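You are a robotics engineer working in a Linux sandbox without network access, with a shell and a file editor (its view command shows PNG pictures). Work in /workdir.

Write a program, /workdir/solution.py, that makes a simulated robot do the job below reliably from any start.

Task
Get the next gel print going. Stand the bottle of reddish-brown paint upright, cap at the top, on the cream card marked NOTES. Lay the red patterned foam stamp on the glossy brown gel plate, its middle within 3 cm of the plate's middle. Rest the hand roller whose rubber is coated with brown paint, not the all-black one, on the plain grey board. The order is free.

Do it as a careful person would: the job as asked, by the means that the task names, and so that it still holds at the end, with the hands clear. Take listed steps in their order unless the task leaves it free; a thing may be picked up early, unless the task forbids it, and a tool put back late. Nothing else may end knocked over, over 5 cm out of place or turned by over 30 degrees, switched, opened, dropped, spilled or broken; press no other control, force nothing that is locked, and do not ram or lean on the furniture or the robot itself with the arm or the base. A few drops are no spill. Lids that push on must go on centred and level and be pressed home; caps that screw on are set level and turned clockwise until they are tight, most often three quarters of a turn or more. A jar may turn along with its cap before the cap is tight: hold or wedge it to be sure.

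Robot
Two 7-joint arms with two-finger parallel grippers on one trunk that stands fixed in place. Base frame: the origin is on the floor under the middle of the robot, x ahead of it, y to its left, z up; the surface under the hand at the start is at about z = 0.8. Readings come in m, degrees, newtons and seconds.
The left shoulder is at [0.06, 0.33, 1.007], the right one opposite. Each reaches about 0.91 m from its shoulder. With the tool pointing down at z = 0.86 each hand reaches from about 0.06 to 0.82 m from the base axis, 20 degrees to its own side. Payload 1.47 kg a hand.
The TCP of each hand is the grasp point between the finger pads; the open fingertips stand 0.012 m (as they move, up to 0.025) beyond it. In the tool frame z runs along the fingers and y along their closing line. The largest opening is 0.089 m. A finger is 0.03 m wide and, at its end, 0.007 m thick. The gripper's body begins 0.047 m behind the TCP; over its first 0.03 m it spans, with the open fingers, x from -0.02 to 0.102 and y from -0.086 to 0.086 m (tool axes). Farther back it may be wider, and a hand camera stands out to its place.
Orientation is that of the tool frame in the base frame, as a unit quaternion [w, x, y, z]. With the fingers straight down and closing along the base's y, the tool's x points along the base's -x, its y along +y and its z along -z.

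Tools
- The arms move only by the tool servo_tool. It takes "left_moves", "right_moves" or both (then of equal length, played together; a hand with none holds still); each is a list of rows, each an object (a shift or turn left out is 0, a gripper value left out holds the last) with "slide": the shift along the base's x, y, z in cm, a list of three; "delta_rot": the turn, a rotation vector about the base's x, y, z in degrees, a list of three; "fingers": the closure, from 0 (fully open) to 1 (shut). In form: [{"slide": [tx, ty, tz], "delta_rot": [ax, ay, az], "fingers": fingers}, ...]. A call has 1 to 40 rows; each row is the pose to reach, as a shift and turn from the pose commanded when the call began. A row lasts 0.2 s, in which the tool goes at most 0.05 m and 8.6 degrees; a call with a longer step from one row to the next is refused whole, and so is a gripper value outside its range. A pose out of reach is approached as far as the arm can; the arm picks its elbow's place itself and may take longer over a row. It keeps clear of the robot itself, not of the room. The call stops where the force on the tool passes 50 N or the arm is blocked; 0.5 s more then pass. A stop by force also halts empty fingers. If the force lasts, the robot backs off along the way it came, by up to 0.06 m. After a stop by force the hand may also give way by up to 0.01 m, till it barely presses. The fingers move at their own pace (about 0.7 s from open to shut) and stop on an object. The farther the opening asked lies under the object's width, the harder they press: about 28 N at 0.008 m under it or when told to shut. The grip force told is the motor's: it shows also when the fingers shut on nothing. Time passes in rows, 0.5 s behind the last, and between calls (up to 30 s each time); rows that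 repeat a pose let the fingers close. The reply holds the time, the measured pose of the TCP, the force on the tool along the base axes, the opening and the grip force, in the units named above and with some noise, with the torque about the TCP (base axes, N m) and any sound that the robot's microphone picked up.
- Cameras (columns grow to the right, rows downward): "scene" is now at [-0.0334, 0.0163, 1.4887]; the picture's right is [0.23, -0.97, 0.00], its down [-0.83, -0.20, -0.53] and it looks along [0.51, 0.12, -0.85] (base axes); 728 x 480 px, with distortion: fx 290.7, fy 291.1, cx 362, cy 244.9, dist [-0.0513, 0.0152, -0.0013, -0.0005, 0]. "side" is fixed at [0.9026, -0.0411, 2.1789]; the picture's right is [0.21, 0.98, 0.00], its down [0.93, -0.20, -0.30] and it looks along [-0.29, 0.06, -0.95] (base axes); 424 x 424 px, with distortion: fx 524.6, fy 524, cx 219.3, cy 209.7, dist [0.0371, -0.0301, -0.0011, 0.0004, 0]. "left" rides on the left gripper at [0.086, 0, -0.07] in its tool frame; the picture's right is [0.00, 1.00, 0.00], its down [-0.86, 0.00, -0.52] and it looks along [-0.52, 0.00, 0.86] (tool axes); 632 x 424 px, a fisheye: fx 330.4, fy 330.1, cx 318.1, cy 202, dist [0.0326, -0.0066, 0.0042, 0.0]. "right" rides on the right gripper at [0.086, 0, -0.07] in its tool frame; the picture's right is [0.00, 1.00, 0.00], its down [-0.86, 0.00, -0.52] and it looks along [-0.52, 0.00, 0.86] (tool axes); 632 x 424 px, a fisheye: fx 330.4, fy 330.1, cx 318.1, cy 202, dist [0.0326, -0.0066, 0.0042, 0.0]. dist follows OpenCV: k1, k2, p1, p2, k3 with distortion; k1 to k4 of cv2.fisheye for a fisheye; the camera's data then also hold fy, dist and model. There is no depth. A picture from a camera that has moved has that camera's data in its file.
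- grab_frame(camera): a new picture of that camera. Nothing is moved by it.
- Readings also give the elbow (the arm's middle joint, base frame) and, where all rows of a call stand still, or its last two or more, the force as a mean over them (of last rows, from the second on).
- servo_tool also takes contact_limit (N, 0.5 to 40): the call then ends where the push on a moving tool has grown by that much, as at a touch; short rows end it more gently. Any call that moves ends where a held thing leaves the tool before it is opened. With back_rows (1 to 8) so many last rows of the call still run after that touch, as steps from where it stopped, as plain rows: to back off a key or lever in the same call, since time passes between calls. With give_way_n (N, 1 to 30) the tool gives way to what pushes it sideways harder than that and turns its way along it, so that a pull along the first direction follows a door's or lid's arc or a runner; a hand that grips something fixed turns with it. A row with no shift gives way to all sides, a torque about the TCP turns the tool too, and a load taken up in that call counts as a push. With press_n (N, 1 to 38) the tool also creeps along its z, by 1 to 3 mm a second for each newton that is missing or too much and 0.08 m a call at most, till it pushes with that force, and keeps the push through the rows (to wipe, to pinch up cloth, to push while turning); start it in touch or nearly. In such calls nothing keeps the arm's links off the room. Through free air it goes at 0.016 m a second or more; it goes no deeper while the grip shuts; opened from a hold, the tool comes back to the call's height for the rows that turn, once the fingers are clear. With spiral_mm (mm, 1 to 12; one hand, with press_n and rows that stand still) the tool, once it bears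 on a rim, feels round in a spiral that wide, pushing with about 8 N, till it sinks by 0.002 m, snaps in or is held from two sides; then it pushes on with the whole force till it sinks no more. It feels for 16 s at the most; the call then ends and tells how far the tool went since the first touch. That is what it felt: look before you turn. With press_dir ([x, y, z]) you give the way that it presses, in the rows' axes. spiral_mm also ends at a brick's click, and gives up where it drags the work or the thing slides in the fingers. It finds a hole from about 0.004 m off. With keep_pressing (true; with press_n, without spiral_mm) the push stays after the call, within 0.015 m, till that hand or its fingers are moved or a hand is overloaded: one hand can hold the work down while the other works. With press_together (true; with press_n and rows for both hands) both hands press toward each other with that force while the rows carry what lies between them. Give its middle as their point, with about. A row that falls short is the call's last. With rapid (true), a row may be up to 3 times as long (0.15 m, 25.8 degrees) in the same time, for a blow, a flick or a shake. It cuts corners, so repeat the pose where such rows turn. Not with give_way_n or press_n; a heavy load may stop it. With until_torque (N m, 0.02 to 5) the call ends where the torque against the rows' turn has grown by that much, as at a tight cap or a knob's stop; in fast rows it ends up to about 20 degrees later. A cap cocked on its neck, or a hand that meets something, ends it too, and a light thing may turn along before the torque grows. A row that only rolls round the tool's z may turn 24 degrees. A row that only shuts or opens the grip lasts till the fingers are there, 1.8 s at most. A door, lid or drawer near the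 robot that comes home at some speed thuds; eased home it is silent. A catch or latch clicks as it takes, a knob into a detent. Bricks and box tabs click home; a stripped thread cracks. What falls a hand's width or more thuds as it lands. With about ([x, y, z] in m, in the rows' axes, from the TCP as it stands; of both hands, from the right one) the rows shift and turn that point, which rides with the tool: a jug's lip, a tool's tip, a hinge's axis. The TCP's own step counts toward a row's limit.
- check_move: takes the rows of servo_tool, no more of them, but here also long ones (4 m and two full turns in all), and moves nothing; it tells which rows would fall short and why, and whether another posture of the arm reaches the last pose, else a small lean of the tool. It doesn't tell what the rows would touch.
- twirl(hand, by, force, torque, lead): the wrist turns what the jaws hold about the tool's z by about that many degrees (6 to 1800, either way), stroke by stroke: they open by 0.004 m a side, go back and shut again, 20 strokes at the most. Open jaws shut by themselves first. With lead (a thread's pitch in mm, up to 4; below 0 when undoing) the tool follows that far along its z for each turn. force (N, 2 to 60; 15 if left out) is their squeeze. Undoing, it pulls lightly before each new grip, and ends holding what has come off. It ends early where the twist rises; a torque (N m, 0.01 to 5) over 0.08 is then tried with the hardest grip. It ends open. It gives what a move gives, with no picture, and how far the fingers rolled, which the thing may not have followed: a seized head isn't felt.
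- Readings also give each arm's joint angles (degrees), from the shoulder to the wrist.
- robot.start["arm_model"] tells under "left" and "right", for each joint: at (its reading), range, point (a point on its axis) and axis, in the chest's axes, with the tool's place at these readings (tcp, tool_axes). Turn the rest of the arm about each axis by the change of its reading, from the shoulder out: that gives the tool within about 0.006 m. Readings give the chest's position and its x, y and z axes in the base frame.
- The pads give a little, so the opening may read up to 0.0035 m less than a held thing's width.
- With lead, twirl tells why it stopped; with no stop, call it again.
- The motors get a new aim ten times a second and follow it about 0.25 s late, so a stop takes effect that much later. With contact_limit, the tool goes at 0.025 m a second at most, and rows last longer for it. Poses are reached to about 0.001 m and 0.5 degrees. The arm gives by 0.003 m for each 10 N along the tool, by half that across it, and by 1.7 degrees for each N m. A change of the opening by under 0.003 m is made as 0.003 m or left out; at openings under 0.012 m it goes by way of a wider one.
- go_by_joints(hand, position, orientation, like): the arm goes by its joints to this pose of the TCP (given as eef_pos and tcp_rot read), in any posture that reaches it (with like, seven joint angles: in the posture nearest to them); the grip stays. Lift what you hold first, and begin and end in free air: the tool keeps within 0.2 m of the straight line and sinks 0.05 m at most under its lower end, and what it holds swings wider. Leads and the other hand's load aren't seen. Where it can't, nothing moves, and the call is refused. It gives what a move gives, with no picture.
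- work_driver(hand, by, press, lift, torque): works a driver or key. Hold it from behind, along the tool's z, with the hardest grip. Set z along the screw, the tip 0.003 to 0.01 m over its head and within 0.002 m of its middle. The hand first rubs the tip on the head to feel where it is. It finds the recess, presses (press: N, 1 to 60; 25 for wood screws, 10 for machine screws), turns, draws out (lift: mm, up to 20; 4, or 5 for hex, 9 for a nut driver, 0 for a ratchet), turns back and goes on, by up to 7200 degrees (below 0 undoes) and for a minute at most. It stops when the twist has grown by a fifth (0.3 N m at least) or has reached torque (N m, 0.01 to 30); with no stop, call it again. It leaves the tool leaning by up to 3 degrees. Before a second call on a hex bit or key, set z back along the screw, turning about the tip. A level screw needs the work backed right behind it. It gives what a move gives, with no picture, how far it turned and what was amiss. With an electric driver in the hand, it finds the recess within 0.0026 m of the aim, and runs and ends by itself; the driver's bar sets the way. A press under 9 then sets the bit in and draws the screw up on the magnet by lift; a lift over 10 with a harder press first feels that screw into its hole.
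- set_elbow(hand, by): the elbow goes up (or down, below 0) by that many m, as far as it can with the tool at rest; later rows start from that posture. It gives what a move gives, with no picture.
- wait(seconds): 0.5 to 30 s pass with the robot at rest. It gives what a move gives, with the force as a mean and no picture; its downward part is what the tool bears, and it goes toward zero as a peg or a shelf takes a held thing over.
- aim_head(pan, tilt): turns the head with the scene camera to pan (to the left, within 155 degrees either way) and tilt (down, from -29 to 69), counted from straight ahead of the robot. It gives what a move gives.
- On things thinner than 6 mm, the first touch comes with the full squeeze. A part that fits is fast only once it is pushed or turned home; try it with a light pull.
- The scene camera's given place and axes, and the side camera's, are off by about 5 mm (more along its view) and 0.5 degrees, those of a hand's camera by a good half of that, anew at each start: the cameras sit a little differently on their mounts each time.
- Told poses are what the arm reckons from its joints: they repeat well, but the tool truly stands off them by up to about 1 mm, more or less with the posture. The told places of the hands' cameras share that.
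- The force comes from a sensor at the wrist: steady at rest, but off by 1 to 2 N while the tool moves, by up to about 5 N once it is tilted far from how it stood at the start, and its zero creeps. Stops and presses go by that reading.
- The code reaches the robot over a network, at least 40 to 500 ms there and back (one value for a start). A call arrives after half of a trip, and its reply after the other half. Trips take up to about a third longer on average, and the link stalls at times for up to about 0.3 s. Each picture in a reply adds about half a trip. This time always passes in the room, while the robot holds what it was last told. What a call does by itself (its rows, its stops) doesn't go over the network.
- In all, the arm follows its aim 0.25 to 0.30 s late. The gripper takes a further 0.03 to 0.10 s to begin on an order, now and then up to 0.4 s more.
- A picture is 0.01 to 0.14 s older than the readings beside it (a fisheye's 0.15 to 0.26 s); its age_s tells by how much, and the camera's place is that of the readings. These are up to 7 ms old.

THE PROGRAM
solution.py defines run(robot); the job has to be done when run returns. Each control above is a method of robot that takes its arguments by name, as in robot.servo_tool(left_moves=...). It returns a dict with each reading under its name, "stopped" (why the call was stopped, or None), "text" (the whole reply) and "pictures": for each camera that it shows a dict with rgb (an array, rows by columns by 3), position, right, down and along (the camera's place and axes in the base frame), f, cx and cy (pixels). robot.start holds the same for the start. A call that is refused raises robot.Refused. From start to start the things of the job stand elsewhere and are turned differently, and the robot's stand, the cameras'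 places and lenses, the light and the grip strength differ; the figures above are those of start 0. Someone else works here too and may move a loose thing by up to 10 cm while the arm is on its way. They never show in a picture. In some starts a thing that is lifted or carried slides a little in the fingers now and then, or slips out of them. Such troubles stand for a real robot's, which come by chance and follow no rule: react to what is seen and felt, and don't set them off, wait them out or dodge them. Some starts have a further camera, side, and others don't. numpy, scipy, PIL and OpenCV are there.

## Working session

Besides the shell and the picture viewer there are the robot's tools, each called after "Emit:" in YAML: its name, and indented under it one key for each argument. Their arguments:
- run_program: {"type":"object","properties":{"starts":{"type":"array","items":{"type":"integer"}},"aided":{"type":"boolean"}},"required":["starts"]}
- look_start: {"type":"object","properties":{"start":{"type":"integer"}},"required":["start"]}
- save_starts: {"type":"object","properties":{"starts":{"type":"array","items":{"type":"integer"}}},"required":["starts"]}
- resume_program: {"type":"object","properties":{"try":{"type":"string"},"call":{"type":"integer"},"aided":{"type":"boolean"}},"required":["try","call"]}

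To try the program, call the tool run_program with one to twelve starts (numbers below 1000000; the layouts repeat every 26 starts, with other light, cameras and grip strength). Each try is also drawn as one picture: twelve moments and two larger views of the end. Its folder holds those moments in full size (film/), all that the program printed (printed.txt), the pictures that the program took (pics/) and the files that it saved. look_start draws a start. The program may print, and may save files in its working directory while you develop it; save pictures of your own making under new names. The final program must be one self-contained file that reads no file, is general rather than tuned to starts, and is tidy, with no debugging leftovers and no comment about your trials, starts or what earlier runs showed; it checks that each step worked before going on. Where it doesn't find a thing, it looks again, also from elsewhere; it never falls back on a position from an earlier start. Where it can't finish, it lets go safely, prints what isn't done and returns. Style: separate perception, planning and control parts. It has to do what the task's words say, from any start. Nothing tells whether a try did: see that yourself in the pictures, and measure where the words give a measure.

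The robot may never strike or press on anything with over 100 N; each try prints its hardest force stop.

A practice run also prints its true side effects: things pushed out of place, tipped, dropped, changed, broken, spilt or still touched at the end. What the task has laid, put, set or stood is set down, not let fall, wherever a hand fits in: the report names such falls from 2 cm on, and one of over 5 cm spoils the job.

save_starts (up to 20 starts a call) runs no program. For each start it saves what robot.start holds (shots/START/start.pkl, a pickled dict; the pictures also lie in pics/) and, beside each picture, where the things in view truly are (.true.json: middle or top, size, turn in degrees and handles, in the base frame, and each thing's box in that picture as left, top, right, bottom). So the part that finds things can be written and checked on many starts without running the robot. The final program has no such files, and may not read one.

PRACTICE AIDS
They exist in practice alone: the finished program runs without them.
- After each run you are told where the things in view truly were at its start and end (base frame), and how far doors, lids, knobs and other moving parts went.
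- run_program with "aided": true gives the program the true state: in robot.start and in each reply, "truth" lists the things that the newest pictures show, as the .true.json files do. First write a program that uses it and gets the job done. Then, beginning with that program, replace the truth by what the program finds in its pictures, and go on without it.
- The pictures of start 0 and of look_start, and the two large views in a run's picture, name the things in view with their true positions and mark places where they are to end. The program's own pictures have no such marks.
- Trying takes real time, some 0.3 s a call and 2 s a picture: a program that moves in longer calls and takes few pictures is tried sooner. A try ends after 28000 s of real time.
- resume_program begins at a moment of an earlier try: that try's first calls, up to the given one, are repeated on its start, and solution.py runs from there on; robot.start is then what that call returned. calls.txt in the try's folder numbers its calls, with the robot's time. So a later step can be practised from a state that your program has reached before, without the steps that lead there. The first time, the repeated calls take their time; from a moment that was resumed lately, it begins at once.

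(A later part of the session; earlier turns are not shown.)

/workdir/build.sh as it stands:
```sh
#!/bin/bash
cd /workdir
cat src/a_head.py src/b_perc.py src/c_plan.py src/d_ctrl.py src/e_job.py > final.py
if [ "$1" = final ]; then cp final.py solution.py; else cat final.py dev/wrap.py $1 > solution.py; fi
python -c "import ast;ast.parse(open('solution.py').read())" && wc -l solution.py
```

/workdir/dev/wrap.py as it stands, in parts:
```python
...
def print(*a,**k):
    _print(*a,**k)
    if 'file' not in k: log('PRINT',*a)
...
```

```bash
cd /workdir; python - <<'E'
for r in ('021_start107','021_start108'):
    L=[l.split() for l in open(f'runs/{r}/calls.txt')]; t=0; out=[]
    for l in L:
        out.append(f"{l[0]}{ {'servo_tool':'s','wait':'w','grab_frame':'G','aim_head':'H','go_by_joints':'J'}[l[3]]}:{float(l[1])-t:.1f}"); t=float(l[1])
    print(r,' '.join(out))
E
ls runs/021_start107/pics | grep png | tr '\n' ' '; echo;  ls runs/021_start108/pics | grep png | tr '\n' ' '; echo; grep -h "f0.33\|n9  f0.00\|f1.00" runs/02[02]*/log.txt | sed 's/ q \[.*\] ez/ ez/' | cut -c1-120 | head -50
```

```text
021_start107 1s:5.5 2s:5.5 3H:1.2 4w:1.2 5G:0.1 6s:9.3 7w:1.1 8G:0.2 9s:6.3 10w:1.1 11G:0.3 12w:1.3 13G:0.1 14s:3.3 15w:1.2 16G:0.2 17s:4.9 18s:2.4 19w:1.2 20G:0.2 21s:1.0 22s:1.9 23s:1.7 24s:2.6 25s:2.1 26s:2.7 27s:3.2 28s:8.8 29s:2.4 30s:1.0 31s:2.3 32s:1.5 33s:2.8 34w:1.2 35G:0.1 36s:1.4 37w:1.1 38G:0.2 39s:3.3 40w:1.1 41G:0.2 42s:5.2 43s:3.1 44w:1.2 45G:0.1 46s:6.3 47w:1.2 48G:0.1 49w:1.3 50G:0.2 51s:5.2 52w:1.2 53G:0.1 54s:1.6 55s:2.0 56s:4.1 57s:1.3 58s:8.0 59s:3.8 60s:1.3 61s:2.3 62s:1.3 63s:2.8 64w:1.1 65G:0.2 66s:1.4 67w:1.2 68G:0.1 69s:2.9 70w:1.1 71G:0.2 72s:4.9 73s:4.9 74w:1.1 75G:0.2 76s:6.8 77w:1.1 78G:0.2 79s:1.3 80s:1.9 81s:4.1 82s:1.8 83w:1.2 84G:0.1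 85s:9.0 86s:2.8 87w:1.1 88G:0.2 89s:7.0 90w:1.2 91G:0.2 92s:4.6 93s:1.3 94s:2.2 95s:1.0 96s:5.5 97w:1.1 98G:0.2 99s:5.1 100w:1.1 101G:0.2 102s:6.2 103w:1.1 104G:0.2 105s:4.7 106w:1.2 107G:0.2 108s:1.3 109w:1.1 110G:0.2 111s:4.9 112s:3.1 113w:1.2 114G:0.1 115s:1.4 116w:1.2 117G:0.2 118s:3.2
021_start108 1s:5.4 2s:5.4 3H:1.1 4w:1.1 5G:0.0 6s:9.4 7w:1.0 8G:0.1 9s:6.1 10w:1.1 11G:0.0 12w:1.2 13G:0.0 14s:2.6 15w:1.0 16G:0.1 17s:4.2 18s:3.2 19w:1.0 20G:0.1 21s:0.9 22s:1.8 23s:1.6 24s:2.4 25s:2.0 26s:2.4 27s:3.3 28s:7.3 29s:2.5 30s:2.9 31s:2.2 32s:0.8 33s:2.6 34w:1.1 35G:0.1 36s:1.1 37w:1.1 38G:0.0 39s:3.2 40w:1.1 41G:0.0 42s:2.3 43w:1.1 44G:0.0 45s:5.6 46w:1.0 47G:0.1 48s:1.4 49s:1.6 50s:4.0 51s:1.2 52s:7.5 53s:4.0 54s:1.2 55s:2.2 56s:1.2 57s:2.4 58w:1.1 59G:0.1 60s:1.2 61w:1.3 62G:0.0 63s:2.6 64w:1.1 65G:0.0 66s:4.2 67w:1.0 68G:0.1 69s:6.6 70s:1.4 71w:1.2 72G:0.1 73s:1.1 74s:1.6 75s:4.0 76s:1.8 77w:1.0 78G:0.1 79s:8.8 80s:3.4 81w:1.1 82G:0.1 83s:7.0 84w:1.0 85G:0.1 86s:4.3 87s:1.2 88s:2.2 89s:0.9 90s:5.0 91J:4.4 92s:5.6 93w:1.0 94G:0.1 95s:5.9 96w:1.1 97G:0.0 98s:6.9 99w:1.1 100G:0.0 101s:4.9 102w:1.1 103G:0.0 104s:1.2 105w:1.1 106G:0.1 107s:4.0 108w:1.1 109G:0.0 110s:1.3 111w:1.1 112G:0.1 113s:5.5 114J:2.4
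000_left.png 000_right.png 000_scene.png 000_side.png 007_scene.png 011_left.png 015_left.png 017_left.png 021_left.png 026_left.png 047_left.png 050_left.png 054_left.png 059_right.png 063_right.png 065_right.png 069_right.png 084_right.png 088_right.png 091_right.png 096_left.png 100_left.png 107_left.png 112_left.png 116_left.png 124_left.png 127_left.png 131_left.png 134_left.png 137_left.png 142_right.png 145_right.png 
000_left.png 000_right.png 000_scene.png 000_side.png 007_scene.png 011_left.png 015_left.png 017_left.png 021_left.png 026_left.png 046_left.png 049_left.png 053_left.png 056_left.png 060_left.png 075_left.png 079_left.png 082_left.png 086_left.png 091_left.png 098_left.png 103_left.png 107_left.png 118_left.png 121_left.png 125_left.png 128_left.png 131_left.png 135_left.png 138_left.png 
[27] t61 L n9  f0.33 [0.4331, 0.4581, 0.8271] ez 1.301 F [-0.3, 0.9, 3.1] w 0.0601 0.8 
[47] t100 L n9  f0.33 [0.3859, 0.5101, 0.823] ez 1.303 F [0.2, -0.2, -0.3] w 0.0637 12.9 
[51] t116 L n9  f0.00 [0.4812, 0.1497, 0.8221] ez 1.2847 F [0.3, -0.3, 0.1] w 0.0889 0.0 
[74] t159 R n1  f1.00 [0.3348, -0.049, 0.8278] ez 1.2819 F [-0.1, 0.4, -0.1] w 0.0176 27.6 
[106] t242 L n1  f1.00 [0.5305, -0.0609, 0.8325] ez 1.245 F [0.0, -0.8, 0.2] w 0.0576 28.0 
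[29] t70 L n9  f0.33 [0.4378, 0.3617, 0.8235] ez 1.3019 F [0.2, 0.1, 0.0] w 0.0633 12.6 
[32] t81 L n9  f0.00 [0.5305, 0.1002, 0.8232] ez 1.252 F [0.4, -0.1, 0.1] w 0.0888 0.0 
[60] t128 R n1  f1.00 [0.3967, -0.1526, 0.8291] ez 1.3021 F [-0.2, 0.2, 0.0] w 0.0176 27.5 
[85] t180 L n1  f1.00 [0.5815, -0.1098, 0.8321] ez 1.204 F [0.0, -0.2, 0.4] w 0.0577 28.0 
[26] t60 L n9  f0.33 [0.51, 0.5141, 0.8228] ez 1.2762 F [0.2, 0.2, 0.1] w 0.064 9.5 
[29] t72 L n9  f0.00 [0.5298, 0.1501, 0.8232] ez 1.2701 F [0.1, 0.2, -0.2] w 0.0889 0.1 
[57] t125 R n1  f1.00 [0.4151, -0.0785, 0.8285] ez 1.294 F [-0.2, 0.5, 2.4] w 0.0178 27.5 
[82] t182 L n1  f1.00 [0.5812, -0.0598, 0.8322] ez 1.225 F [0.3, -0.2, 0.0] w 0.0577 28.3 
[27] t58 L n9  f0.33 [0.4075, 0.4714, 0.8239] ez 1.302 F [-0.3, -0.1, -0.2] w 0.0621 9.2 
[59] t124 R n1  f1.00 [0.3501, -0.257, 0.8277] ez 1.255 F [-0.1, 0.3, 0.1] w 0.0177 27.6 
[85] t184 L n1  f1.00 [0.4812, -0.1101, 0.8332] ez 1.2429 F [-1.0, 0.7, 0.1] w 0.0577 27.4 
[27] t61 L n9  f0.33 [0.328, 0.4889, 0.8224] ez 1.3001 F [0.0, 0.2, -0.1] w 0.0624 9.0 
[50] t115 L n9  f0.33 [0.3838, 0.3137, 0.8233] ez 1.3019 F [0.1, 0.1, -0.3] w 0.0632 9.7 
[53] t124 L n9  f0.00 [0.4794, 0.1495, 0.8236] ez 1.2852 F [0.1, 0.0, 0.0] w 0.0888 0.1 
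[81] t174 R n1  f1.00 [0.3759, -0.0723, 0.8281] ez 1.299 F [0.6, 0.1, 0.0] w 0.018 27.3 
[106] t230 L n1  f1.00 [0.5303, -0.0598, 0.8323] ez 1.246 F [-0.5, 0.1, -0.3] w 0.0576 27.4 
[28] t61 L n9  f0.33 [0.4066, 0.4696, 0.8229] ez 1.3029 F [0.0, 0.0, 0.0] w 0.0632 11.2 
[50] t107 L n9  f0.33 [0.4116, 0.4119, 0.8268] ez 1.304 F [0.8, 1.6, 3.0] w 0.06 1.2 
[75] t154 L n9  f0.33 [0.3936, 0.4818, 0.8236] ez 1.3029 F [-0.1, 0.2, 0.2] w 0.0628 10.9 
[78] t167 L n9  f0.00 [0.4289, 0.0999, 0.823] ez 1.2911 F [0.0, 0.3, 0.2] w 0.0884 0.0 
[106] t215 R n1  f1.00 [0.3505, -0.258, 0.8285] ez 1.2851 F [-0.2, -0.1, 0.3] w 0.018 27.5 
[132] t276 L n1  f1.00 [0.4808, -0.1088, 0.8332] ez 1.2399 F [-0.5, 0.1, 0.2] w 0.0576 28.2 
[27] t60 L n9  f0.33 [0.3364, 0.3492, 0.8231] ez 1.2958 F [0.0, 0.3, -0.1] w 0.0627 10.0 
[48] t101 L n9  f0.33 [0.4244, 0.2579, 0.8316] ez 1.3041 F [0.0, 0.2, -0.2] w 0.0632 9.6 
[79] t162 R n1  f1.00 [0.3311, -0.0502, 0.8282] ez 1.302 F [-0.1, 0.2, 0.2] w 0.0179 25.6 
[104] t215 L n1  f1.00 [0.5323, -0.0595, 0.8321] ez 1.2448 F [0.3, -0.2, -0.2] w 0.0576 25.6 
```

```bash
cd /workdir; cat > solution.py <<'E'
def run(robot):
    s=robot.start
    print(s["stopped"]); print({k:s[k] for k in s if k.startswith("left_") and "joint" not in k})
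E
```

```text
(no output)
```

Emit:
resume_program:
  try: "021_start107"
  call: 30

```text
start 107: the program ran to its end; ended at 74 s after 0 calls; force stops 1, the hardest at 50 N; side effects: damask stamp is still touched; picture: runs/023_start107/film.png
truly, at the start (base frame, m): burnt sienna paint bottle middle [0.552, -0.06, 0.829], turned -90.0 degrees; chipboard journal card middle [0.752, 0.133, 0.801], turned -108.0 degrees; damask foam stamp middle [0.328, 0.484, 0.804], turned 87.0 degrees; gel plate face top [0.48, 0.15, 0.809], turned -90.0 degrees; sienna brayer middle [0.369, -0.08, 0.813], turned -46.0 degrees; greyboard cover middle [0.406, -0.311, 0.801], turned -122.0 degrees; gel printing plate middle [0.48, 0.15, 0.804], turned -90.0 degrees; burnt sienna paint bottle lid middle [0.48, -0.06, 0.829], turned to 0.0 degrees (shut 0.0, open 150.0); sienna brayer roller middle [0.426, -0.024, 0.816], turned to -2.5 degrees (shut 0.0, open 360.0); small teal and brown print middle [0.793, 0.351, 0.8], its own corners [[0.71, 0.382, 0.8], [0.784, 0.263, 0.8], [0.876, 0.32, 0.801], [0.802, 0.439, 0.8]], 100% lying open
truly, at the end (base frame, m): burnt sienna paint bottle middle [0.552, -0.06, 0.829], turned -90.0 degrees; chipboard journal card middle [0.752, 0.133, 0.801], turned -108.0 degrees; damask foam stamp middle [0.48, 0.15, 0.812], turned 0.0 degrees; gel plate face top [0.48, 0.15, 0.809], turned -90.0 degrees; sienna brayer middle [0.369, -0.08, 0.813], turned -46.0 degrees; greyboard cover middle [0.406, -0.311, 0.801], turned -122.0 degrees; gel printing plate middle [0.48, 0.15, 0.804], turned -90.0 degrees; sienna brayer roller middle [0.426, -0.024, 0.816], turned to -2.5 degrees (shut 0.0, open 360.0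); burnt sienna paint bottle lid middle [0.48, -0.06, 0.829], turned to 0.0 degrees (shut 0.0, open 150.0); small teal and brown print middle [0.793, 0.351, 0.8], its own corners [[0.71, 0.382, 0.8], [0.784, 0.263, 0.8], [0.876, 0.32, 0.801], [0.802, 0.439, 0.8]], 100% lying open; wave foam stamp middle [0.855, -0.031, 0.803], turned -99.0 degrees; pebble stencil middle [0.758, 0.462, 0.801], its own corners [[0.697, 0.669, 0.8], [0.551, 0.402, 0.802], [0.818, 0.255, 0.803], [0.964, 0.523, 0.8]], 100% lying open
truly, parts that move: burnt sienna paint bottle lid turns from 0 (shut) to 150 (open) degrees: 0 at the start, 0 to 0 on the way, 0 at the end; sienna brayer roller turns from 0 (shut) to 360 (open) degrees: -2.5 at the start, -2.5 to -2.5 on the way, -2.5 at the end
stopped in row 2 (left hand): the force on the tool passed its limit at 50 N (the readings are from after the stop); the commanded pose is now the measured one
{'left_eef_pos': [0.4806, 0.1497, 0.835], 'left_tcp_rot': [0.0, 0.707, -0.707, -0.003], 'left_ft_force': [-0.4, 1.0, 2.9], 'left_wrist_torque': [-0.04, -0.07, 0.01], 'left_grip_width': 0.066, 'left_finger_force': 0.7, 'left_elbow': [0.1441, 0.2771, 1.288]}
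```

Emit:
resume_program:
  try: "021_start107"
  call: 29

```text
start 107: the program ran to its end; ended at 73 s after 0 calls; force stops 0; side effects: damask stamp is still touched; picture: runs/024_start107/film.png
truly, at the start (base frame, m): burnt sienna paint bottle middle [0.552, -0.06, 0.829], turned -90.0 degrees; chipboard journal card middle [0.752, 0.133, 0.801], turned -108.0 degrees; damask foam stamp middle [0.328, 0.484, 0.804], turned 87.0 degrees; gel plate face top [0.48, 0.15, 0.809], turned -90.0 degrees; sienna brayer middle [0.369, -0.08, 0.813], turned -46.0 degrees; greyboard cover middle [0.406, -0.311, 0.801], turned -122.0 degrees; gel printing plate middle [0.48, 0.15, 0.804], turned -90.0 degrees; burnt sienna paint bottle lid middle [0.48, -0.06, 0.829], turned to 0.0 degrees (shut 0.0, open 150.0); sienna brayer roller middle [0.426, -0.024, 0.816], turned to -2.5 degrees (shut 0.0, open 360.0); small teal and brown print middle [0.793, 0.351, 0.8], its own corners [[0.71, 0.382, 0.8], [0.784, 0.263, 0.8], [0.876, 0.32, 0.801], [0.802, 0.439, 0.8]], 100% lying open
truly, at the end (base frame, m): burnt sienna paint bottle middle [0.552, -0.06, 0.829], turned -90.0 degrees; chipboard journal card middle [0.752, 0.133, 0.801], turned -108.0 degrees; damask foam stamp middle [0.48, 0.15, 0.813], turned 0.0 degrees; gel plate face top [0.48, 0.15, 0.809], turned -90.0 degrees; sienna brayer middle [0.369, -0.08, 0.813], turned -46.0 degrees; greyboard cover middle [0.406, -0.311, 0.801], turned -122.0 degrees; gel printing plate middle [0.48, 0.15, 0.804], turned -90.0 degrees; sienna brayer roller middle [0.426, -0.024, 0.816], turned to -2.5 degrees (shut 0.0, open 360.0); burnt sienna paint bottle lid middle [0.48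, -0.06, 0.829], turned to 0.0 degrees (shut 0.0, open 150.0); small teal and brown print middle [0.793, 0.351, 0.8], its own corners [[0.71, 0.382, 0.8], [0.784, 0.263, 0.8], [0.876, 0.32, 0.801], [0.802, 0.439, 0.8]], 100% lying open; wave foam stamp middle [0.855, -0.031, 0.803], turned -99.0 degrees; pebble stencil middle [0.758, 0.462, 0.801], its own corners [[0.697, 0.669, 0.8], [0.551, 0.402, 0.802], [0.818, 0.255, 0.803], [0.964, 0.523, 0.8]], 100% lying open
truly, parts that move: burnt sienna paint bottle lid turns from 0 (shut) to 150 (open) degrees: 0 at the start, 0 to 0 on the way, 0 at the end; sienna brayer roller turns from 0 (shut) to 360 (open) degrees: -2.5 at the start, -2.5 to -2.5 on the way, -2.5 at the end
stopped in row 8 (left hand): the force on the tool changed by as much as was asked; the commanded pose now lies on the row's line, as far along as the tool got
{'left_eef_pos': [0.4794, 0.1498, 0.8334], 'left_tcp_rot': [-0.001, -0.707, 0.708, 0.004], 'left_ft_force': [0.0, 0.2, 0.2], 'left_wrist_torque': [-0.02, 0.0, 0.0], 'left_grip_width': 0.0624, 'left_finger_force': 10.1, 'left_elbow': [0.1451, 0.2771, 1.287]}
```

```bash
cd /workdir; ./build.sh final; grep -h -B2 "n9  f0.00" runs/0{19,20,22}*/log.txt | grep -v "^--" | sed 's/ q \[.*\] ez/ ez/' | cut -c1-130 | head -45
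```

```text
1290 solution.py
[31] t74 L n18 feel  [0.4293, 0.1505, 0.8309] ez 1.2978 F [-0.2, 0.1, 0.1] w 0.0641 11.7 STOP 10 (left hand): the force on the too
      TRUE ask foam stamp [0.429, 0.15, 0.827] -> [0.429, 0.15, 0.813] yaw 0.0 -> 0.0 tilt 0  in left: [ 1.  0. 18.]
[32] t77 L n9  f0.00 [0.4291, 0.1506, 0.823] ez 1.2969 F [-0.2, -0.1, 0.0] w 0.0887 0.1 
[30] t72 L n18 feel  [0.4804, 0.0992, 0.8314] ez 1.2811 F [-0.3, 0.2, 0.3] w 0.0633 8.4 STOP 9 (left hand): the force on the tool 
      TRUE ask foam stamp [0.48, 0.1, 0.827] -> [0.48, 0.101, 0.813] yaw 0.0 -> 0.0 tilt 0  in left: [-2.  0. 18.]
[31] t75 L n9  f0.00 [0.4801, 0.0992, 0.8234] ez 1.2789 F [-0.4, 0.0, 0.3] w 0.0888 0.0 
[74] t161 L n18 feel  [0.4804, 0.0502, 0.8306] ez 1.2699 F [0.1, -0.1, 1.1] w 0.0635 11.2 STOP 10 (left hand): the force on the to
      TRUE ask foam stamp [0.48, 0.05, 0.827] -> [0.48, 0.051, 0.813] yaw 0.0 -> 1.0 tilt 0  in left: [-1.  0. 18.]
[75] t163 L n9  f0.00 [0.4808, 0.0501, 0.822] ez 1.2681 F [0.0, 0.0, 0.1] w 0.0887 0.1 
[53] t120 L n18 feel  [0.5304, 0.1011, 0.8315] ez 1.264 F [0.4, -0.3, 0.5] w 0.0632 9.8 STOP 10 (left hand): the force on the tool
      TRUE ask foam stamp [0.531, 0.101, 0.827] -> [0.53, 0.102, 0.813] yaw 0.0 -> 0.0 tilt 0  in left: [-1.  0. 19.]
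[54] t122 L n9  f0.00 [0.5306, 0.1009, 0.8239] ez 1.2619 F [0.5, -0.3, 0.5] w 0.0889 0.0 
[50] t113 L n18 feel  [0.4808, 0.1499, 0.8302] ez 1.287 F [0.3, 0.0, 0.1] w 0.0637 13.7 STOP 10 (left hand): the force on the tool
      TRUE ask foam stamp [0.48, 0.152, 0.828] -> [0.481, 0.152, 0.813] yaw 0.0 -> 0.0 tilt 0  in left: [-2. -0. 17.]
[51] t116 L n9  f0.00 [0.4812, 0.1497, 0.8221] ez 1.2847 F [0.3, -0.3, 0.1] w 0.0889 0.0 
[31] t78 L n18 feel  [0.5309, 0.0994, 0.8316] ez 1.254 F [-0.3, 0.1, 0.2] w 0.0633 13.0 STOP 9 (left hand): the force on the tool 
      TRUE ask foam stamp [0.531, 0.099, 0.826] -> [0.531, 0.098, 0.813] yaw -180.0 -> -180.0 tilt 0  in left: [-1.  0. 19.]
[32] t81 L n9  f0.00 [0.5305, 0.1002, 0.8232] ez 1.252 F [0.4, -0.1, 0.1] w 0.0888 0.0 
[28] t69 L n18 feel  [0.5295, 0.1503, 0.8311] ez 1.2729 F [0.1, 0.1, 0.3] w 0.0637 9.6 STOP 10 (left hand): the force on the tool 
      TRUE ask foam stamp [0.529, 0.15, 0.826] -> [0.529, 0.15, 0.813] yaw 0.0 -> 0.0 tilt 0  in left: [-0. -0. 18.]
[29] t72 L n9  f0.00 [0.5298, 0.1501, 0.8232] ez 1.2701 F [0.1, 0.2, -0.2] w 0.0889 0.1 
[52] t121 L n18 feel  [0.4795, 0.1496, 0.832] ez 1.2869 F [-0.1, 0.2, 0.1] w 0.0624 9.6 STOP 10 (left hand): the force on the tool
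      TRUE ask foam stamp [0.479, 0.15, 0.826] -> [0.48, 0.151, 0.813] yaw 0.0 -> 0.0 tilt 0  in left: [-1. -0. 19.]
[53] t124 L n9  f0.00 [0.4794, 0.1495, 0.8236] ez 1.2852 F [0.1, 0.0, 0.0] w 0.0888 0.1 
[77] t164 L n18 feel  [0.4294, 0.0997, 0.8313] ez 1.293 F [-0.3, 0.3, 0.3] w 0.0628 11.2 STOP 10 (left hand): the force on the too
      TRUE ask foam stamp [0.429, 0.099, 0.827] -> [0.429, 0.099, 0.813] yaw 0.0 -> 0.0 tilt 0  in left: [ 1.  0. 18.]
[78] t167 L n9  f0.00 [0.4289, 0.0999, 0.823] ez 1.2911 F [0.0, 0.3, 0.2] w 0.0884 0.0 
```

```bash
cd /workdir; for d in runs/019* runs/020* runs/022*; do echo $d $(grep "see bottle^\|see card^" $d/log.txt | grep -v REJ | tail -3 | sed 's/.*see \(\S*\) \(q\S*\).*err \(\[.*\]\).*/\1 \2 \3/' | tr '\n' ' '); done; for d in runs/014* runs/015* runs/016*; do grep "see bottle^" $d/log.txt | tail -1 | sed 's/.*err \(\[.*\]\).*/\1/' | tr '\n' ' '; done; echo; for s in 107 112; do grep "INHAND\|TRUE a paint" runs/022_start$s/log.txt | cut -c1-150; done
```

```text
runs/019_start17 bottle^ q0.75 [ 2. -0.] card^ q0.45 [-1. -2.]
runs/019_start19 bottle^ q0.63 [ 1. -1.] bottle^ q0.81 [4. 1.] card^ q0.55 [-0. 0.]
runs/019_start24 bottle^ q0.81 [-1. 1.] bottle^ q0.76 [3. 2.] card^ q0.75 [-1. -0.]
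runs/019_start25 bottle^ q0.54 [2. 3.] card^ q0.51 [-1. -0.]
runs/020_start0 bottle^ q0.81 [ 3. -0.] card^ q0.72 [-0. -2.]
runs/020_start2 bottle^ q0.81 [ 2. -3.] card^ q0.60 [-0. 0.] card^ q0.64 [-0. 0.]
runs/020_start6 bottle^ q0.95 [ 2. -1.] card^ q0.74 [-1. -1.]
runs/020_start7 bottle^ q0.69 [4. 2.] card^ q0.59 [-0. -0.]
runs/022_start107 bottle^ q0.74 [1. 1.] card^ q0.78 [-1. -0.]
runs/022_start111 bottle^ q0.73 [2. 3.] card^ q0.57 [-1. 0.]
runs/022_start112 bottle^ q0.79 [4. 2.] card^ q0.60 [-1. 0.]
[4. 3.] [3. 3.] [4. 1.] [-0.  0.] [1. 1.] [3. 3.] [3. 4.] [2. 3.] [2. 4.] [4. 1.] [6. 2.] [ 5. -0.] [6. 2.] [ 1. -4.] [2. 1.] [2. 2.] 
   INHAND snap 22 thought [-12.   0.  10.] seen [-12.   0.  10.] true [-14.  -0.  11.]
      TRUE a paint bottle [0.552, -0.06, 0.829] -> [0.575, -0.104, 0.902] yaw -90.0 -> 29.0 tilt 4  in left: [-17.   0.  14.] lean 28.3
      TRUE a paint bottle [0.575, -0.104, 0.902] -> [0.67, 0.009, 0.869] yaw 29.0 -> 26.0 tilt 3  in left: [-39.   1.  38.] lean 29.3
   INHAND snap 23 thought [-12.   0.  10.] seen [-34.   0.  31.] true [-35.   1.  36.]
   INHAND snap 24 thought [-34.   0.  31.] seen [-34.   0.  31.] true [-35.   1.  35.]
      TRUE a paint bottle [0.67, 0.01, 0.869] -> [0.752, 0.129, 0.898] yaw 26.0 -> 26.0 tilt 3  in left: [-40.   1.  38.] lean 29.0
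   INHAND snap 25 thought [-34.   0.  31.] seen [-34.   0.  31.] true [-36.   1.  35.]
      TRUE a paint bottle [0.752, 0.129, 0.898] -> [0.752, 0.128, 0.871] yaw 26.0 -> 26.0 tilt 2  in left: [-39.   2.  37.] lean 28.8
   INHAND snap 22 thought [-12.   0.  10.] seen [-12.   0.   7.] true [-12.   0.  10.]
      TRUE a paint bottle [0.552, -0.059, 0.829] -> [0.537, -0.121, 0.903] yaw -90.0 -> 44.0 tilt 7  in left: [-16.  -0.  13.] lean 29.0
      TRUE a paint bottle [0.537, -0.121, 0.903] -> [0.697, 0.051, 0.899] yaw 44.0 -> 47.0 tilt 1  in left: [-16.  -0.  14.] lean 28.7
   INHAND snap 23 thought [-12.   0.   7.] seen [-12.   0.   8.] true [-12.  -0.  12.]
      TRUE a paint bottle [0.697, 0.05, 0.899] -> [0.779, 0.138, 0.9] yaw 47.0 -> 47.0 tilt 1  in left: [-16.   0.  13.] lean 29.4
   INHAND snap 24 thought [-12.   0.   8.] seen [-12.   0.   8.] true [-12.   0.  11.]
      TRUE a paint bottle [0.779, 0.138, 0.9] -> [0.779, 0.137, 0.87] yaw 47.0 -> 47.0 tilt 1  in left: [-16.   1.  14.] lean 29.3
```

```bash
cd /workdir && cat build.sh && cat src/d_ctrl.py
```

```text
#!/bin/bash
cd /workdir
cat src/a_head.py src/b_perc.py src/c_plan.py src/d_ctrl.py src/e_job.py > final.py
if [ "$1" = final ]; then cp final.py solution.py; else cat final.py dev/wrap.py $1 > solution.py; fi
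python -c "import ast;ast.parse(open('solution.py').read())" && wc -l solution.py

# ======================================================================================
# Control
# ======================================================================================

MOST_ROWS = 40
FREE_STEP, NEAR_STEP, FEELING_STEP = 0.04, 0.015, 0.003     # per row
PARKED_JOINTS = (-18, -35, -31, 125, -17, 86, -72)          # from here the elbow stays high over the table


class Setback(Exception):
    """A step did not work out."""


class OutOfReach(Setback):
    """The arm did not get to its aim, though nothing stopped it."""


class Body:
    """The robot with its latest readings."""

    def __init__(self, robot):
        self.robot, self.readings = robot, robot.start
        self.arms = {side: Arm(self, side) for side in SIDES}

    def call(self, tool, **arguments):
        """Gives the reason why the call was stopped, or None."""
        try:
            self.readings = getattr(self.robot, tool)(**arguments)
        except self.robot.Refused as refusal:
            raise Setback(f"{tool} was refused: {refusal}") from refusal
        return self.readings["stopped"]

    def view(self, camera, mount_error=(0, 0, 0)):
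        self.call("wait", seconds=0.5)
        view = View(self.robot.grab_frame(camera=camera)["pictures"][camera], mount_error)
        return view.without([arm.pose.apply(block) for arm in self.arms.values() for block in hand_blocks(arm.opening)])

    def hands(self):
        return {side: arm.pose for side, arm in self.arms.items()}

    def other(self, arm):
        return next(other for other in self.arms.values() if other is not arm)


class Arm:
    def __init__(self, body, side):
        self.body, self.side = body, side
        self.mount_error = np.zeros(3)      # of its camera

    def _reading(self, name):
        return self.body.readings[f"{self.side.name}_{name}"]

    @property
    def pose(self):
        w, x, y, z = self._reading("tcp_rot")
        return Pose(np.array(self._reading("eef_pos")), Rotation.from_quat([x, y, z, w]).as_matrix())

    @property
    def joints(self):
        return np.array(self._reading("joint angles"))

    @property
    def elbow_sags(self):
        return abs(self.joints[2]) > 45

    @property
    def opening(self):
        return self._reading("grip_width")

    @property
    def holds(self):
        return self.opening > 0.008 and self._reading("finger_force") > 3

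    def is_at(self, pose, distance=0.004, angle=2.5):
        return np.linalg.norm(self.pose.at - pose.at) < distance and self.pose.angle_to(pose) < angle

    def view(self):
        return self.body.view(self.side.name, self.mount_error)

    def _servo(self, poses, openings=None, **options):
        start = self.pose
        rows = [{"slide": (100 * (pose.at - start.at)).tolist(),
                 "delta_rot": np.degrees(Rotation.from_matrix(pose.axes @ start.axes.T).as_rotvec()).tolist()}
                for pose in poses]
        for row, opening in zip(rows, openings or ()):
            row["fingers"] = float(np.clip(1 - opening / FULL_OPENING, 0, 1))
        return self.body.call("servo_tool", **{f"{self.side.name}_moves": rows}, **options)

    def follow(self, poses, **options):
        """Plays the poses as rows. Gives True where a touch ended them, as `contact_limit` asked."""
        while poses:
            count = next((i for i, pose in enumerate(poses[:MOST_ROWS]) if self.pose.angle_to(pose) > 160), MOST_ROWS)
            rows, poses = poses[:count], poses[count:]
            stopped = self._servo(rows + rows[-1:] * (len(rows) < MOST_ROWS), **options)
            if stopped and "contact_limit" in options and "as was asked" in stopped:
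                return True
            if stopped:
                raise Setback(f"the {self.side.name} arm was {stopped}")
            if not self.is_at(rows[-1], 0.008, 4):
                raise OutOfReach(f"the {self.side.name} arm fell short of its aim")
        return False

    def move(self, *waypoints, step=FREE_STEP, **options):
        roll = self.joints[6] + MIDDLE_ROLL
        return self.follow(self.side.path([self.pose, *waypoints], step, roll), **options)

    def feel(self, *waypoints, limit=4, step=FEELING_STEP):
        """Moves slowly until something is touched, and tells whether it was."""
        return self.move(*waypoints, step=step, contact_limit=limit)

    def travel(self, goal):
        """To the goal, or as near as the arm reaches, by way of the travel height."""
        if self.is_at(goal, 0.03, 15):
            self.move(self.side.drawn_in(goal), step=NEAR_STEP)
        else:
            high = [pose.at_height(max(pose.at[2], TRAVEL_Z)) for pose in (self.pose, goal)]
            self.move(*map(self.side.drawn_in, (*high, goal)))

    def park(self):
        """Out of the way, and back in the posture from which the arm drifts as it works."""
        parking = self.side.parking()
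        if not self.is_at(parking, 0.02, 10):
            with suppress(OutOfReach):
                self.travel(parking)
        if abs(self.joints - PARKED_JOINTS).max() > 25:
            x, y, z, w = Rotation.from_matrix(parking.axes).as_quat().tolist()
            stopped = self.body.call("go_by_joints", hand=self.side.name, position=parking.at.tolist(),
                                     orientation=[w, x, y, z], like=list(PARKED_JOINTS))
            if stopped:
                raise Setback(f"the {self.side.name} arm was {stopped}")

    def set_opening(self, opening):
        self._servo([self.pose], [opening])

    def ease_fingers(self, opening):
        """Changes the opening by small steps while the fingertips keep their place along the tool."""
        start, openings = self.pose, np.linspace(self.opening, opening, 8)[1:].tolist() + [opening] * 2
        self._servo([start.shifted((fingertip_reach(self.opening) - fingertip_reach(width)) * start.axes[:, 2])
                     for width in openings], openings)

    def back_off(self, distance=0.1):
        with suppress(OutOfReach):
            self.move(self.side.drawn_in(self.pose.backed(distance)), step=NEAR_STEP)
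        self.set_opening(FULL_OPENING)

    def grip_rigid(self, pick, widths):
        """Goes in along the fingers and shuts them on a thing whose width lies within `widths`."""
        if self.feel(pick, limit=5, step=0.005) and not self.is_at(pick, 0.01, 4):
            raise Setback("the fingers met something on their way in")
        self.set_opening(0)
        if not (self.holds and widths[0] < self.opening < widths[1]):
            raise Setback(f"the fingers closed to {self.opening:.3f} m, which is not the thing's width")

    def grip_foam(self, pick, first):
        """Grips a flat thing that is nearly as wide as the open jaws. With the hand tilted, the finger
        on side `first` goes down beside it and nudges it; the other then just clears its far edge."""
        tip = np.array([0, first * FULL_OPENING / 2, fingertip_reach(FULL_OPENING)])
        outward = first * pick.axes[:, 1]

        def poised(tilt, out, up=0.0):
            axes = pick.axes @ turn(X, first * tilt)
            return Pose(pick.apply(tip) + out * outward + up * Z - axes @ tip, axes)

        self.move(poised(8, 0.008, 0.016), step=NEAR_STEP)
        if self.feel(poised(8, 0.008), step=0.002):
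            raise Setback("the first finger met something on its way down")
        self.move(poised(8, -0.004), step=0.002)
        if self.feel(poised(0, -0.006), step=0.004) and self.pose.angle_to(pick) > 2:
            raise Setback("the second finger did not get down beside the stamp")
        self.ease_fingers(0.06)
        if not self.holds:
            raise Setback("the fingers closed on nothing")

    def drag(self, touch, shift):
        """Slides a flat thing along under the shut fingertips, which meet it at the pose `touch`."""
        self.travel(touch.shifted(0.05 * Z))
        self.set_opening(0)
        if not self.feel(touch.shifted(-0.006 * Z), limit=3):
            raise Setback("the fingertips found nothing to slide")
        stopped = self._servo([self.pose.shifted(share * shift) for share in np.linspace(0, 1, 20)], press_n=5)
        if stopped:
            raise Setback(f"the {self.side.name} arm was {stopped}")
        self.back_off()

    def carry(self, poses, **options):
        self.follow(poses, **options)
        if not self.holds:
            raise Setback("the thing slipped out of the fingers")

    def set_down(self, expected_z):
        """Lowers what is held until it rests on something. A touch that comes early is tried again."""
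        for _ in range(3):
            if not self.feel(self.pose.at_height(expected_z - 0.02), limit=4, step=0.002):
                raise Setback("nothing took the thing's weight")
            if self.pose.at[2] < expected_z + 0.006:
                return

    def let_go(self):
        """Ends a failed step: puts down what is still held, and takes the hand away."""
        if self.holds:
            with suppress(OutOfReach):
                self.feel(self.side.drawn_in(self.pose.at_height(TABLE_Z)))
        if self.pose.at[2] < TRAVEL_Z - 0.02:
            self.set_opening(min(FULL_OPENING, self.opening + 0.035))
            self.back_off(RUN_UP)
        self.park()
```

```bash
cd /workdir && cat src/e_job.py
```

```text
# ======================================================================================
# The job
# ======================================================================================

HEAD_AIMS = ((0, 52), (28, 55), (-28, 55), (0, 38))     # pan, tilt
SEARCH_SPOTS = [np.array([x, y, TABLE_Z]) for x, y in
                ((0.75, 0.0), (0.75, 0.3), (0.42, 0.45), (0.42, 0.1), (0.42, -0.3), (0.75, -0.3))]
OTHER_SLANTS = (40, 60)
CLEAR_QUALITY = 0.7
ATTEMPTS = 6    # for each chore


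class Job:
    def __init__(self, robot):
        self.body = Body(robot)
        self.known = {}     # the latest sighting of each thing, by name
        self.calibrated = set()
        self.attempts = dict.fromkeys(CHORES, 0)

    # Looking

    def note(self, view, model, area):
        sighting = find(view, model, area, self.known)
        if sighting:
            self.known[model.name] = sighting
        return sighting

    def survey(self, models, aim=HEAD_AIMS[0]):
        """Looks over the table with the head camera, and gives what it finds of these things. Being
        rough, its sightings don't replace earlier ones."""
        for arm in self.body.arms.values():
            arm.park()
        self.body.call("aim_head", pan=aim[0], tilt=aim[1])
        view = self.body.view("scene")
        found = []
        for model in models:
            if sighting := find(view, model, WORK_AREA, self.known):
                self.known.setdefault(model.name, sighting)
                found.append(sighting)
        return found

    def take_arm(self, side):
        arm = self.body.arms[side]
        self.body.other(arm).park()
        if arm.elbow_sags:
            arm.park()
        return arm

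    def calibrate(self, arm, view, sighting):
        """Looks at a thing again from its other side, which shows how the hand's camera is mounted."""
        self.calibrated.add(arm)
        yaws = swing_and_yaw(arm.pose.axes)[1] + np.arange(120, 241, 20)
        arm.travel(plan_look({arm.side: arm.pose}, sighting.pose.at, 0, yaws)[1])
        other_view = arm.view()
        other = find_shape(other_view, sighting.model, area_round(sighting.pose.at, 0.15), sighting.pose)
        if other.quality > CLEAR_QUALITY and flat_distance(other.pose.at, sighting.pose.at) < 0.025:
            arm.mount_error = mount_error((view, other_view), (sighting, other))

    def look_for(self, model, spot, slant):
        side, pose = plan_look(self.body.hands(), spot, slant)
        arm = self.take_arm(side)
        arm.travel(pose)
        view = arm.view()
        sighting = self.note(view, model, area_round(spot, 0.25))
        clear = model in (STAMP, PLATE, BOARD) and sighting and sighting.quality > CLEAR_QUALITY
        if clear and arm not in self.calibrated:
            self.calibrate(arm, view, sighting)
            sighting = self.note(arm.view(), model, area_round(spot, 0.25))
        return sighting

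    def looks_to_try(self, model):
        """Spots and slants: where the thing was last, where the head camera finds it, then everywhere."""
        hints = itertools.chain(filter(None, [self.known.get(model.name)]),
                                (sighting for aim in HEAD_AIMS for sighting in self.survey([model], aim)))
        for hint in hints:
            yield from ((hint.pose.at, slant) for slant in dict.fromkeys((hint.model.slant, *OTHER_SLANTS)))
        yield from ((spot, OTHER_SLANTS[0] if model is BOTTLE else 0) for spot in SEARCH_SPOTS)

    def locate(self, model):
        """A fresh sighting from close by."""
        for spot, slant in self.looks_to_try(model):
            sighting = self.look_for(model, spot, slant)
            if sighting and (flat_distance(sighting.pose.at, spot) > 0.07 or slant != sighting.model.slant):
                sighting = self.look_for(model, sighting.pose.at, sighting.model.slant) or sighting
            if sighting:
                return sighting
        raise Setback(f"the {model.name} is nowhere to be seen")

    def inspect(self, chore):
        """Looks closely at a thing and its place, and tells whether the chore is done."""
        thing = self.locate(chore.thing)
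        if thing.model is BOTTLE and word_is_hidden(self.known):
            return False    # it lies on the card, of which too little shows till it stands
        return chore.is_done(thing, self.locate(chore.place))

    # Handling

    def obstacles(self, chore):
        thing = self.known[chore.thing.name]
        names = {PLATE.name, STAMP.name, ROLLER.name, BOTTLE.name} - {chore.thing.name}
        if thing.model is STAMP_ON_PLATE:
            names.discard(PLATE.name)
        return [self.known[name] for name in sorted(names) if name in self.known]

    def plan(self, chore, hands):
        thing, place = self.known[chore.thing.name], self.known[chore.place.name]
        return plan_transfer(chore, hands, thing, place, self.obstacles(chore))

    def make_room(self, chore):
        """For a thing that can't be gripped where it lies. The stamp can be slid away from the plate."""
        if chore is not StampChore:
            raise Setback(f"there is no way to grip the {chore.thing.name}")
        side, touch, shift = plan_drag(self.body.hands(), self.known[STAMP.name], self.known[PLATE.name])
        self.take_arm(side).drag(touch, shift)

    def approach(self, arm, chore, transfer):
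        """Brings the hand to just short of its grip, looking again until the thing is where expected."""
        for _ in range(5):
            arm.travel(transfer.pick.backed(0.14))
            if not self.note(arm.view(), chore.thing, area_round(transfer.pick.at, 0.25)):
                raise Setback(f"the {chore.thing.name} is no longer under the hand")
            earlier, transfer = transfer, self.plan(chore, {arm.side: arm.pose})
            if not transfer:
                raise Setback(f"this hand can no longer grip the {chore.thing.name}")
            if flat_distance(earlier.pick.at, transfer.pick.at) < 0.015 and earlier.pick.angle_to(transfer.pick) < 8:
                arm.set_opening(chore.opening)
                arm.move(transfer.pick.backed(RUN_UP), step=NEAR_STEP)
                return transfer
        raise Setback(f"the {chore.thing.name} does not keep still")

    def grip(self, arm, chore, pick):
        """Grips the thing and gives its pose in the tool frame; the fingers have centred it."""
        if chore.widths:
            arm.grip_rigid(pick, chore.widths)
        else:
            arm.grip_foam(pick, plan_first_finger(pick, self.known[PLATE.name]))
        return centred(arm.pose.inverse() @ self.known[chore.thing.name].pose)

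    def way(self, arm, chore, held, goal):
        others = [thing for thing in self.obstacles(chore) if thing.model is not chore.place]
        load = held.apply(chore.thing.corners())
        return plan_carry(arm.side, arm.pose, goal @ held.inverse(), load, chore.carry_gap, others)

    def carry_bottle(self, arm, held, goal):
        """Brings the bottle above its goal and gives its pose in the tool frame. A bottle that has slid
        in the fingers would miss the card or shove it, so it is looked at after every stretch, and
        the hand feels its way near the card."""
        card = self.known[CARD.name]
        held = find_held_bottle(arm.view(), arm.pose, held) or held
        poses = self.way(arm, BottleChore, held, goal)
        arm.carry(list(itertools.takewhile(lambda tool: card.overhang((tool @ held).at) > 0.05, poses)))
        for _ in range(10):
            earlier, held = held, find_held_bottle(arm.view(), arm.pose, held) or held
            if arm.is_at(poses[-1]) and np.linalg.norm(held.at - earlier.at) < 0.005:
                return held
            poses = self.way(arm, BottleChore, held, goal)
            arm.carry(poses, contact_limit=2.5)
        raise Setback("the bottle does not keep still in the fingers")

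    def deliver(self, arm, chore, held, goal):
        """Carries what is held to its goal, sets it down and opens the fingers."""
        if chore is BottleChore:
            held = self.carry_bottle(arm, held, goal)
        else:
            arm.carry(self.way(arm, chore, held, goal))
        arm.set_down((goal @ held.inverse()).at[2])
        if chore.widths:
            arm.set_opening(chore.opening)
        else:
            arm.ease_fingers(chore.opening)

    def handle(self, chore):
        transfer = self.plan(chore, self.body.hands())
        if not transfer:
            self.make_room(chore)
            return
        arm = self.take_arm(transfer.side)
        transfer = self.approach(arm, chore, transfer)
        held = self.grip(arm, chore, transfer.pick)
        try:
            self.deliver(arm, chore, held, transfer.goal)
        finally:
            left_at = arm.pose @ held
            model = UPRIGHT_BOTTLE if left_at.axes[2, 0] > 0.7 else chore.thing
            self.known[model.name] = Sighting(model, resting(model, *left_at.at[:2], left_at.heading), 0)
        arm.back_off()

    # The whole

    @contextmanager
    def guarded(self, what):
        """After a setback, both hands let go safely, and the job goes on."""
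        try:
            yield
        except Setback as setback:
            print(f"Setback with the {what}: {setback}.")
            for arm in self.body.arms.values():
                try:
                    arm.let_go()
                except Setback as further:
                    print(f"While letting go: {further}.")

    def see_to(self, chore):
        """Works at a chore until a close look finds it done, and tells whether it is."""
        while True:
            with self.guarded(chore.thing.name):
                if self.inspect(chore):
                    return True
                if self.attempts[chore] < ATTEMPTS:
                    self.handle(chore)
            if self.attempts[chore] == ATTEMPTS:
                return False
            self.attempts[chore] += 1

    def run(self):
        """Gives what is not done. Whenever something was handled, the other chores are looked at again."""
        with self.guarded("first look"):
            self.survey([model for chore in CHORES for model in (chore.thing, chore.place)])
        waiting, done = list(CHORES), {}
        while waiting:
            chore = waiting.pop(0)
            attempts = self.attempts[chore]
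            done[chore] = self.see_to(chore)
            if self.attempts[chore] > attempts:
                waiting += [other for other in CHORES if other is not chore and other not in waiting]
        for arm in self.body.arms.values():
            with self.guarded(f"{arm.side.name} arm"):
                arm.park()
        return [chore.words for chore in CHORES if not done[chore]]


def run(robot):
    left_over = Job(robot).run()
    if left_over:
        print(f"Not done: {'; '.join(left_over)}.")
    else:
        print("Done: stamp, roller and bottle are in their places.")
```

```bash
cd /workdir && ls runs | tail -8; ls runs/021*/ | head; f=$(ls -d runs/021*/*107* | head -1); ls $f; head -20 $f/calls.txt | cut -c1-220; cat dev/wrap.py; grep -rh -i "stopped" runs/02[012]*/*/log.txt 2>/dev/null | sed 's/[0-9.\-]\+/N/g' | cut -c1-200 | sort | uniq -c | sort -rn | head -20
```

```text
021_start110
021_start111
021_start112
022_start107
022_start111
022_start112
023_start107
024_start107
runs/021_start101/:
calls.txt
film
film.png
pics
printed.txt
solution.py

runs/021_start102/:
calls.txt
build.sh
dev
final.py
pics
runs
shots
solution.py
src
start0
tools
view


# ---------------- dev wrapper ----------------
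import pickle, time, traceback
NAMES={'stamp':'damask foam stamp','plate':'gel printing plate','board':'greyboard cover','card':'chipboard journal card','roller':'sienna brayer','bottle':'burnt sienna paint bottle'}
LOG=open('log.txt','w')
def log(*a): print(*a,file=LOG,flush=True)
TR={}; ST={'n':0,'calls':0}
def truepose(name,th):
    t=th.get(NAMES[name])
    if not t: return None
    c=np.array(t['centre']); y=t['yaw']
    if name in('stamp','board','plate'): return c,y+90
    if name=='card': return c,y
    if name=='roller': return c+0.007*heading_vector(y+90),y+90
    l=th.get('burnt sienna paint bottle lid')
    if l is None: return c,None
    u=unit(np.array(l['centre'])-c); return c+0.0045*u,bearing(u) if abs(u[2])<0.7 else None
class Spy:
    def __init__(s,r): s.r=r; s.start=r.start; s.Refused=r.Refused; s.last=r.start; s.truth(r.start)
    def truth(s,rep):
        for t in rep.get('truth') or []:
            o=TR.get(t['name']); TR[t['name']]=t
            if o and t['name'] in NAMES.values() and np.linalg.norm(np.array(o['centre'])-t['centre'])>0.004:
                rel=''
                for h in('left','right'):
                    p=np.array(s.last[h+'_eef_pos']); w,x,y,z=s.last[h+'_tcp_rot']; R=Rotation.from_quat([x,y,z,w]).as_matrix()
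                    if np.linalg.norm(p-t['centre'])<0.07:
                        rel=f" in {h}: {np.round(R.T@(t['centre']-p)*1000)}"
                        if 'bottle' in t['name']:
                            l=[q for q in rep['truth'] if q['name'].endswith('paint bottle lid')]
                            if l: u=R.T@(np.array(l[0]['centre'])-t['centre']); rel+=f" lean {math.degrees(math.atan2(-u[2],u[0])):.1f}"
                log('      TRUE',t['name'][-14:],o['centre'],'->',t['centre'],'yaw',o['yaw'],'->',t['yaw'],'tilt',t['tilt'],rel)
    def __getattr__(s,name):
        def f(**kw):
            t=time.time(); rep=getattr(s.r,name)(**kw); ST['calls']+=1
            if name=='grab_frame':
                ST['n']+=1
                pickle.dump(dict(rep,readings={k:v for k,v in s.last.items() if k not in('pictures','truth','text')}),open(f"snap_{ST['n']:02d}_{kw['camera']}.pkl",'wb'))
                log(f"[{ST['calls']}] snap {ST['n']} {kw['camera']}")
            elif 'clock' in rep: s.last=rep
            if name=='servo_tool':
                h='left' if 'left_moves' in kw else 'right'; fr=[r.get('fingers') for r in kw[h+'_moves']][-1]
                log(f"[{ST['calls']}] t{rep['clock']:.0f} {h[0].upper()} n{len(kw[h+'_moves'])}",'feel' if 'contact_limit' in kw else '', '' if fr is None else f'f{fr:.2f}',rep[h+'_eef_pos'],'q',[round(x) for x in rep[h+'_joint angles']],'ez',rep[h+'_elbow'][2],'F',rep[h+'_ft_force'],'w',rep[h+'_grip_width'],rep[h+'_finger_force'],(rep['stopped'] or '').replace('stopped in row','STOP')[:60])
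            if name=='go_by_joints': h=kw['hand']; log(f"[{ST['calls']}] t{rep['clock']:.0f} GBJ {h}",[round(x) for x in rep[h+'_joint angles']],rep['stopped'] or '')
            s.truth(rep)
            return rep
        return f
_find=find
def find(view,model,area,known):
    keep=LEAST_QUALITY[model.name]; LEAST_QUALITY[model.name]=-1
    t=time.time(); r=_find(view,model,area,known); LEAST_QUALITY[model.name]=keep
    if r is None: log('   see',model.name,'none'); return None
    tp=truepose(model.name,TR); e=''
    if tp: e=f"err {np.round((r.pose.at-tp[0])[:2]*1000)} {0 if tp[1] is None or not r.model.period else wrap(r.pose.heading-tp[1],r.model.period):.1f}"
    log('   see',model.name+('^' if r.model is not model else ''),f'q{r.quality:.2f}',np.round(r.pose.at[:2],3),f'{r.pose.heading:.0f}',e,'REJECTED' if r.quality<keep else '')
    return r if r.quality>=keep else None
_me=mount_error
def mount_error(v,s):
    r=_me(v,s); log('   CAL',np.round(r*1000,1)); return r
_fih=find_held_bottle
def find_held_bottle(view,tool,held):
    r=_fih(view,tool,held); tp=truepose('bottle',TR)
    pickle.dump((tool.at,tool.axes,held.at,held.axes,view.eye),open(f"held_{ST['n']:02d}.pkl",'wb'))
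    log('   INHAND snap',ST['n'],'thought',np.round(held.at*1000),'seen',r and np.round(r.at*1000),'true',tp and np.round(tool.inverse().apply(tp[0])*1000)); return r
_print=print
def print(*a,**k):
    _print(*a,**k)
    if 'file' not in k: log('PRINT',*a)
_run=run
def run(robot):
    try: _run(Spy(robot))
    except Exception: print(traceback.format_exc()[-1500:])ls: cannot access 'runs/021*/*107*': No such file or directory
head: cannot open '/calls.txt' for reading: No such file or directory
```

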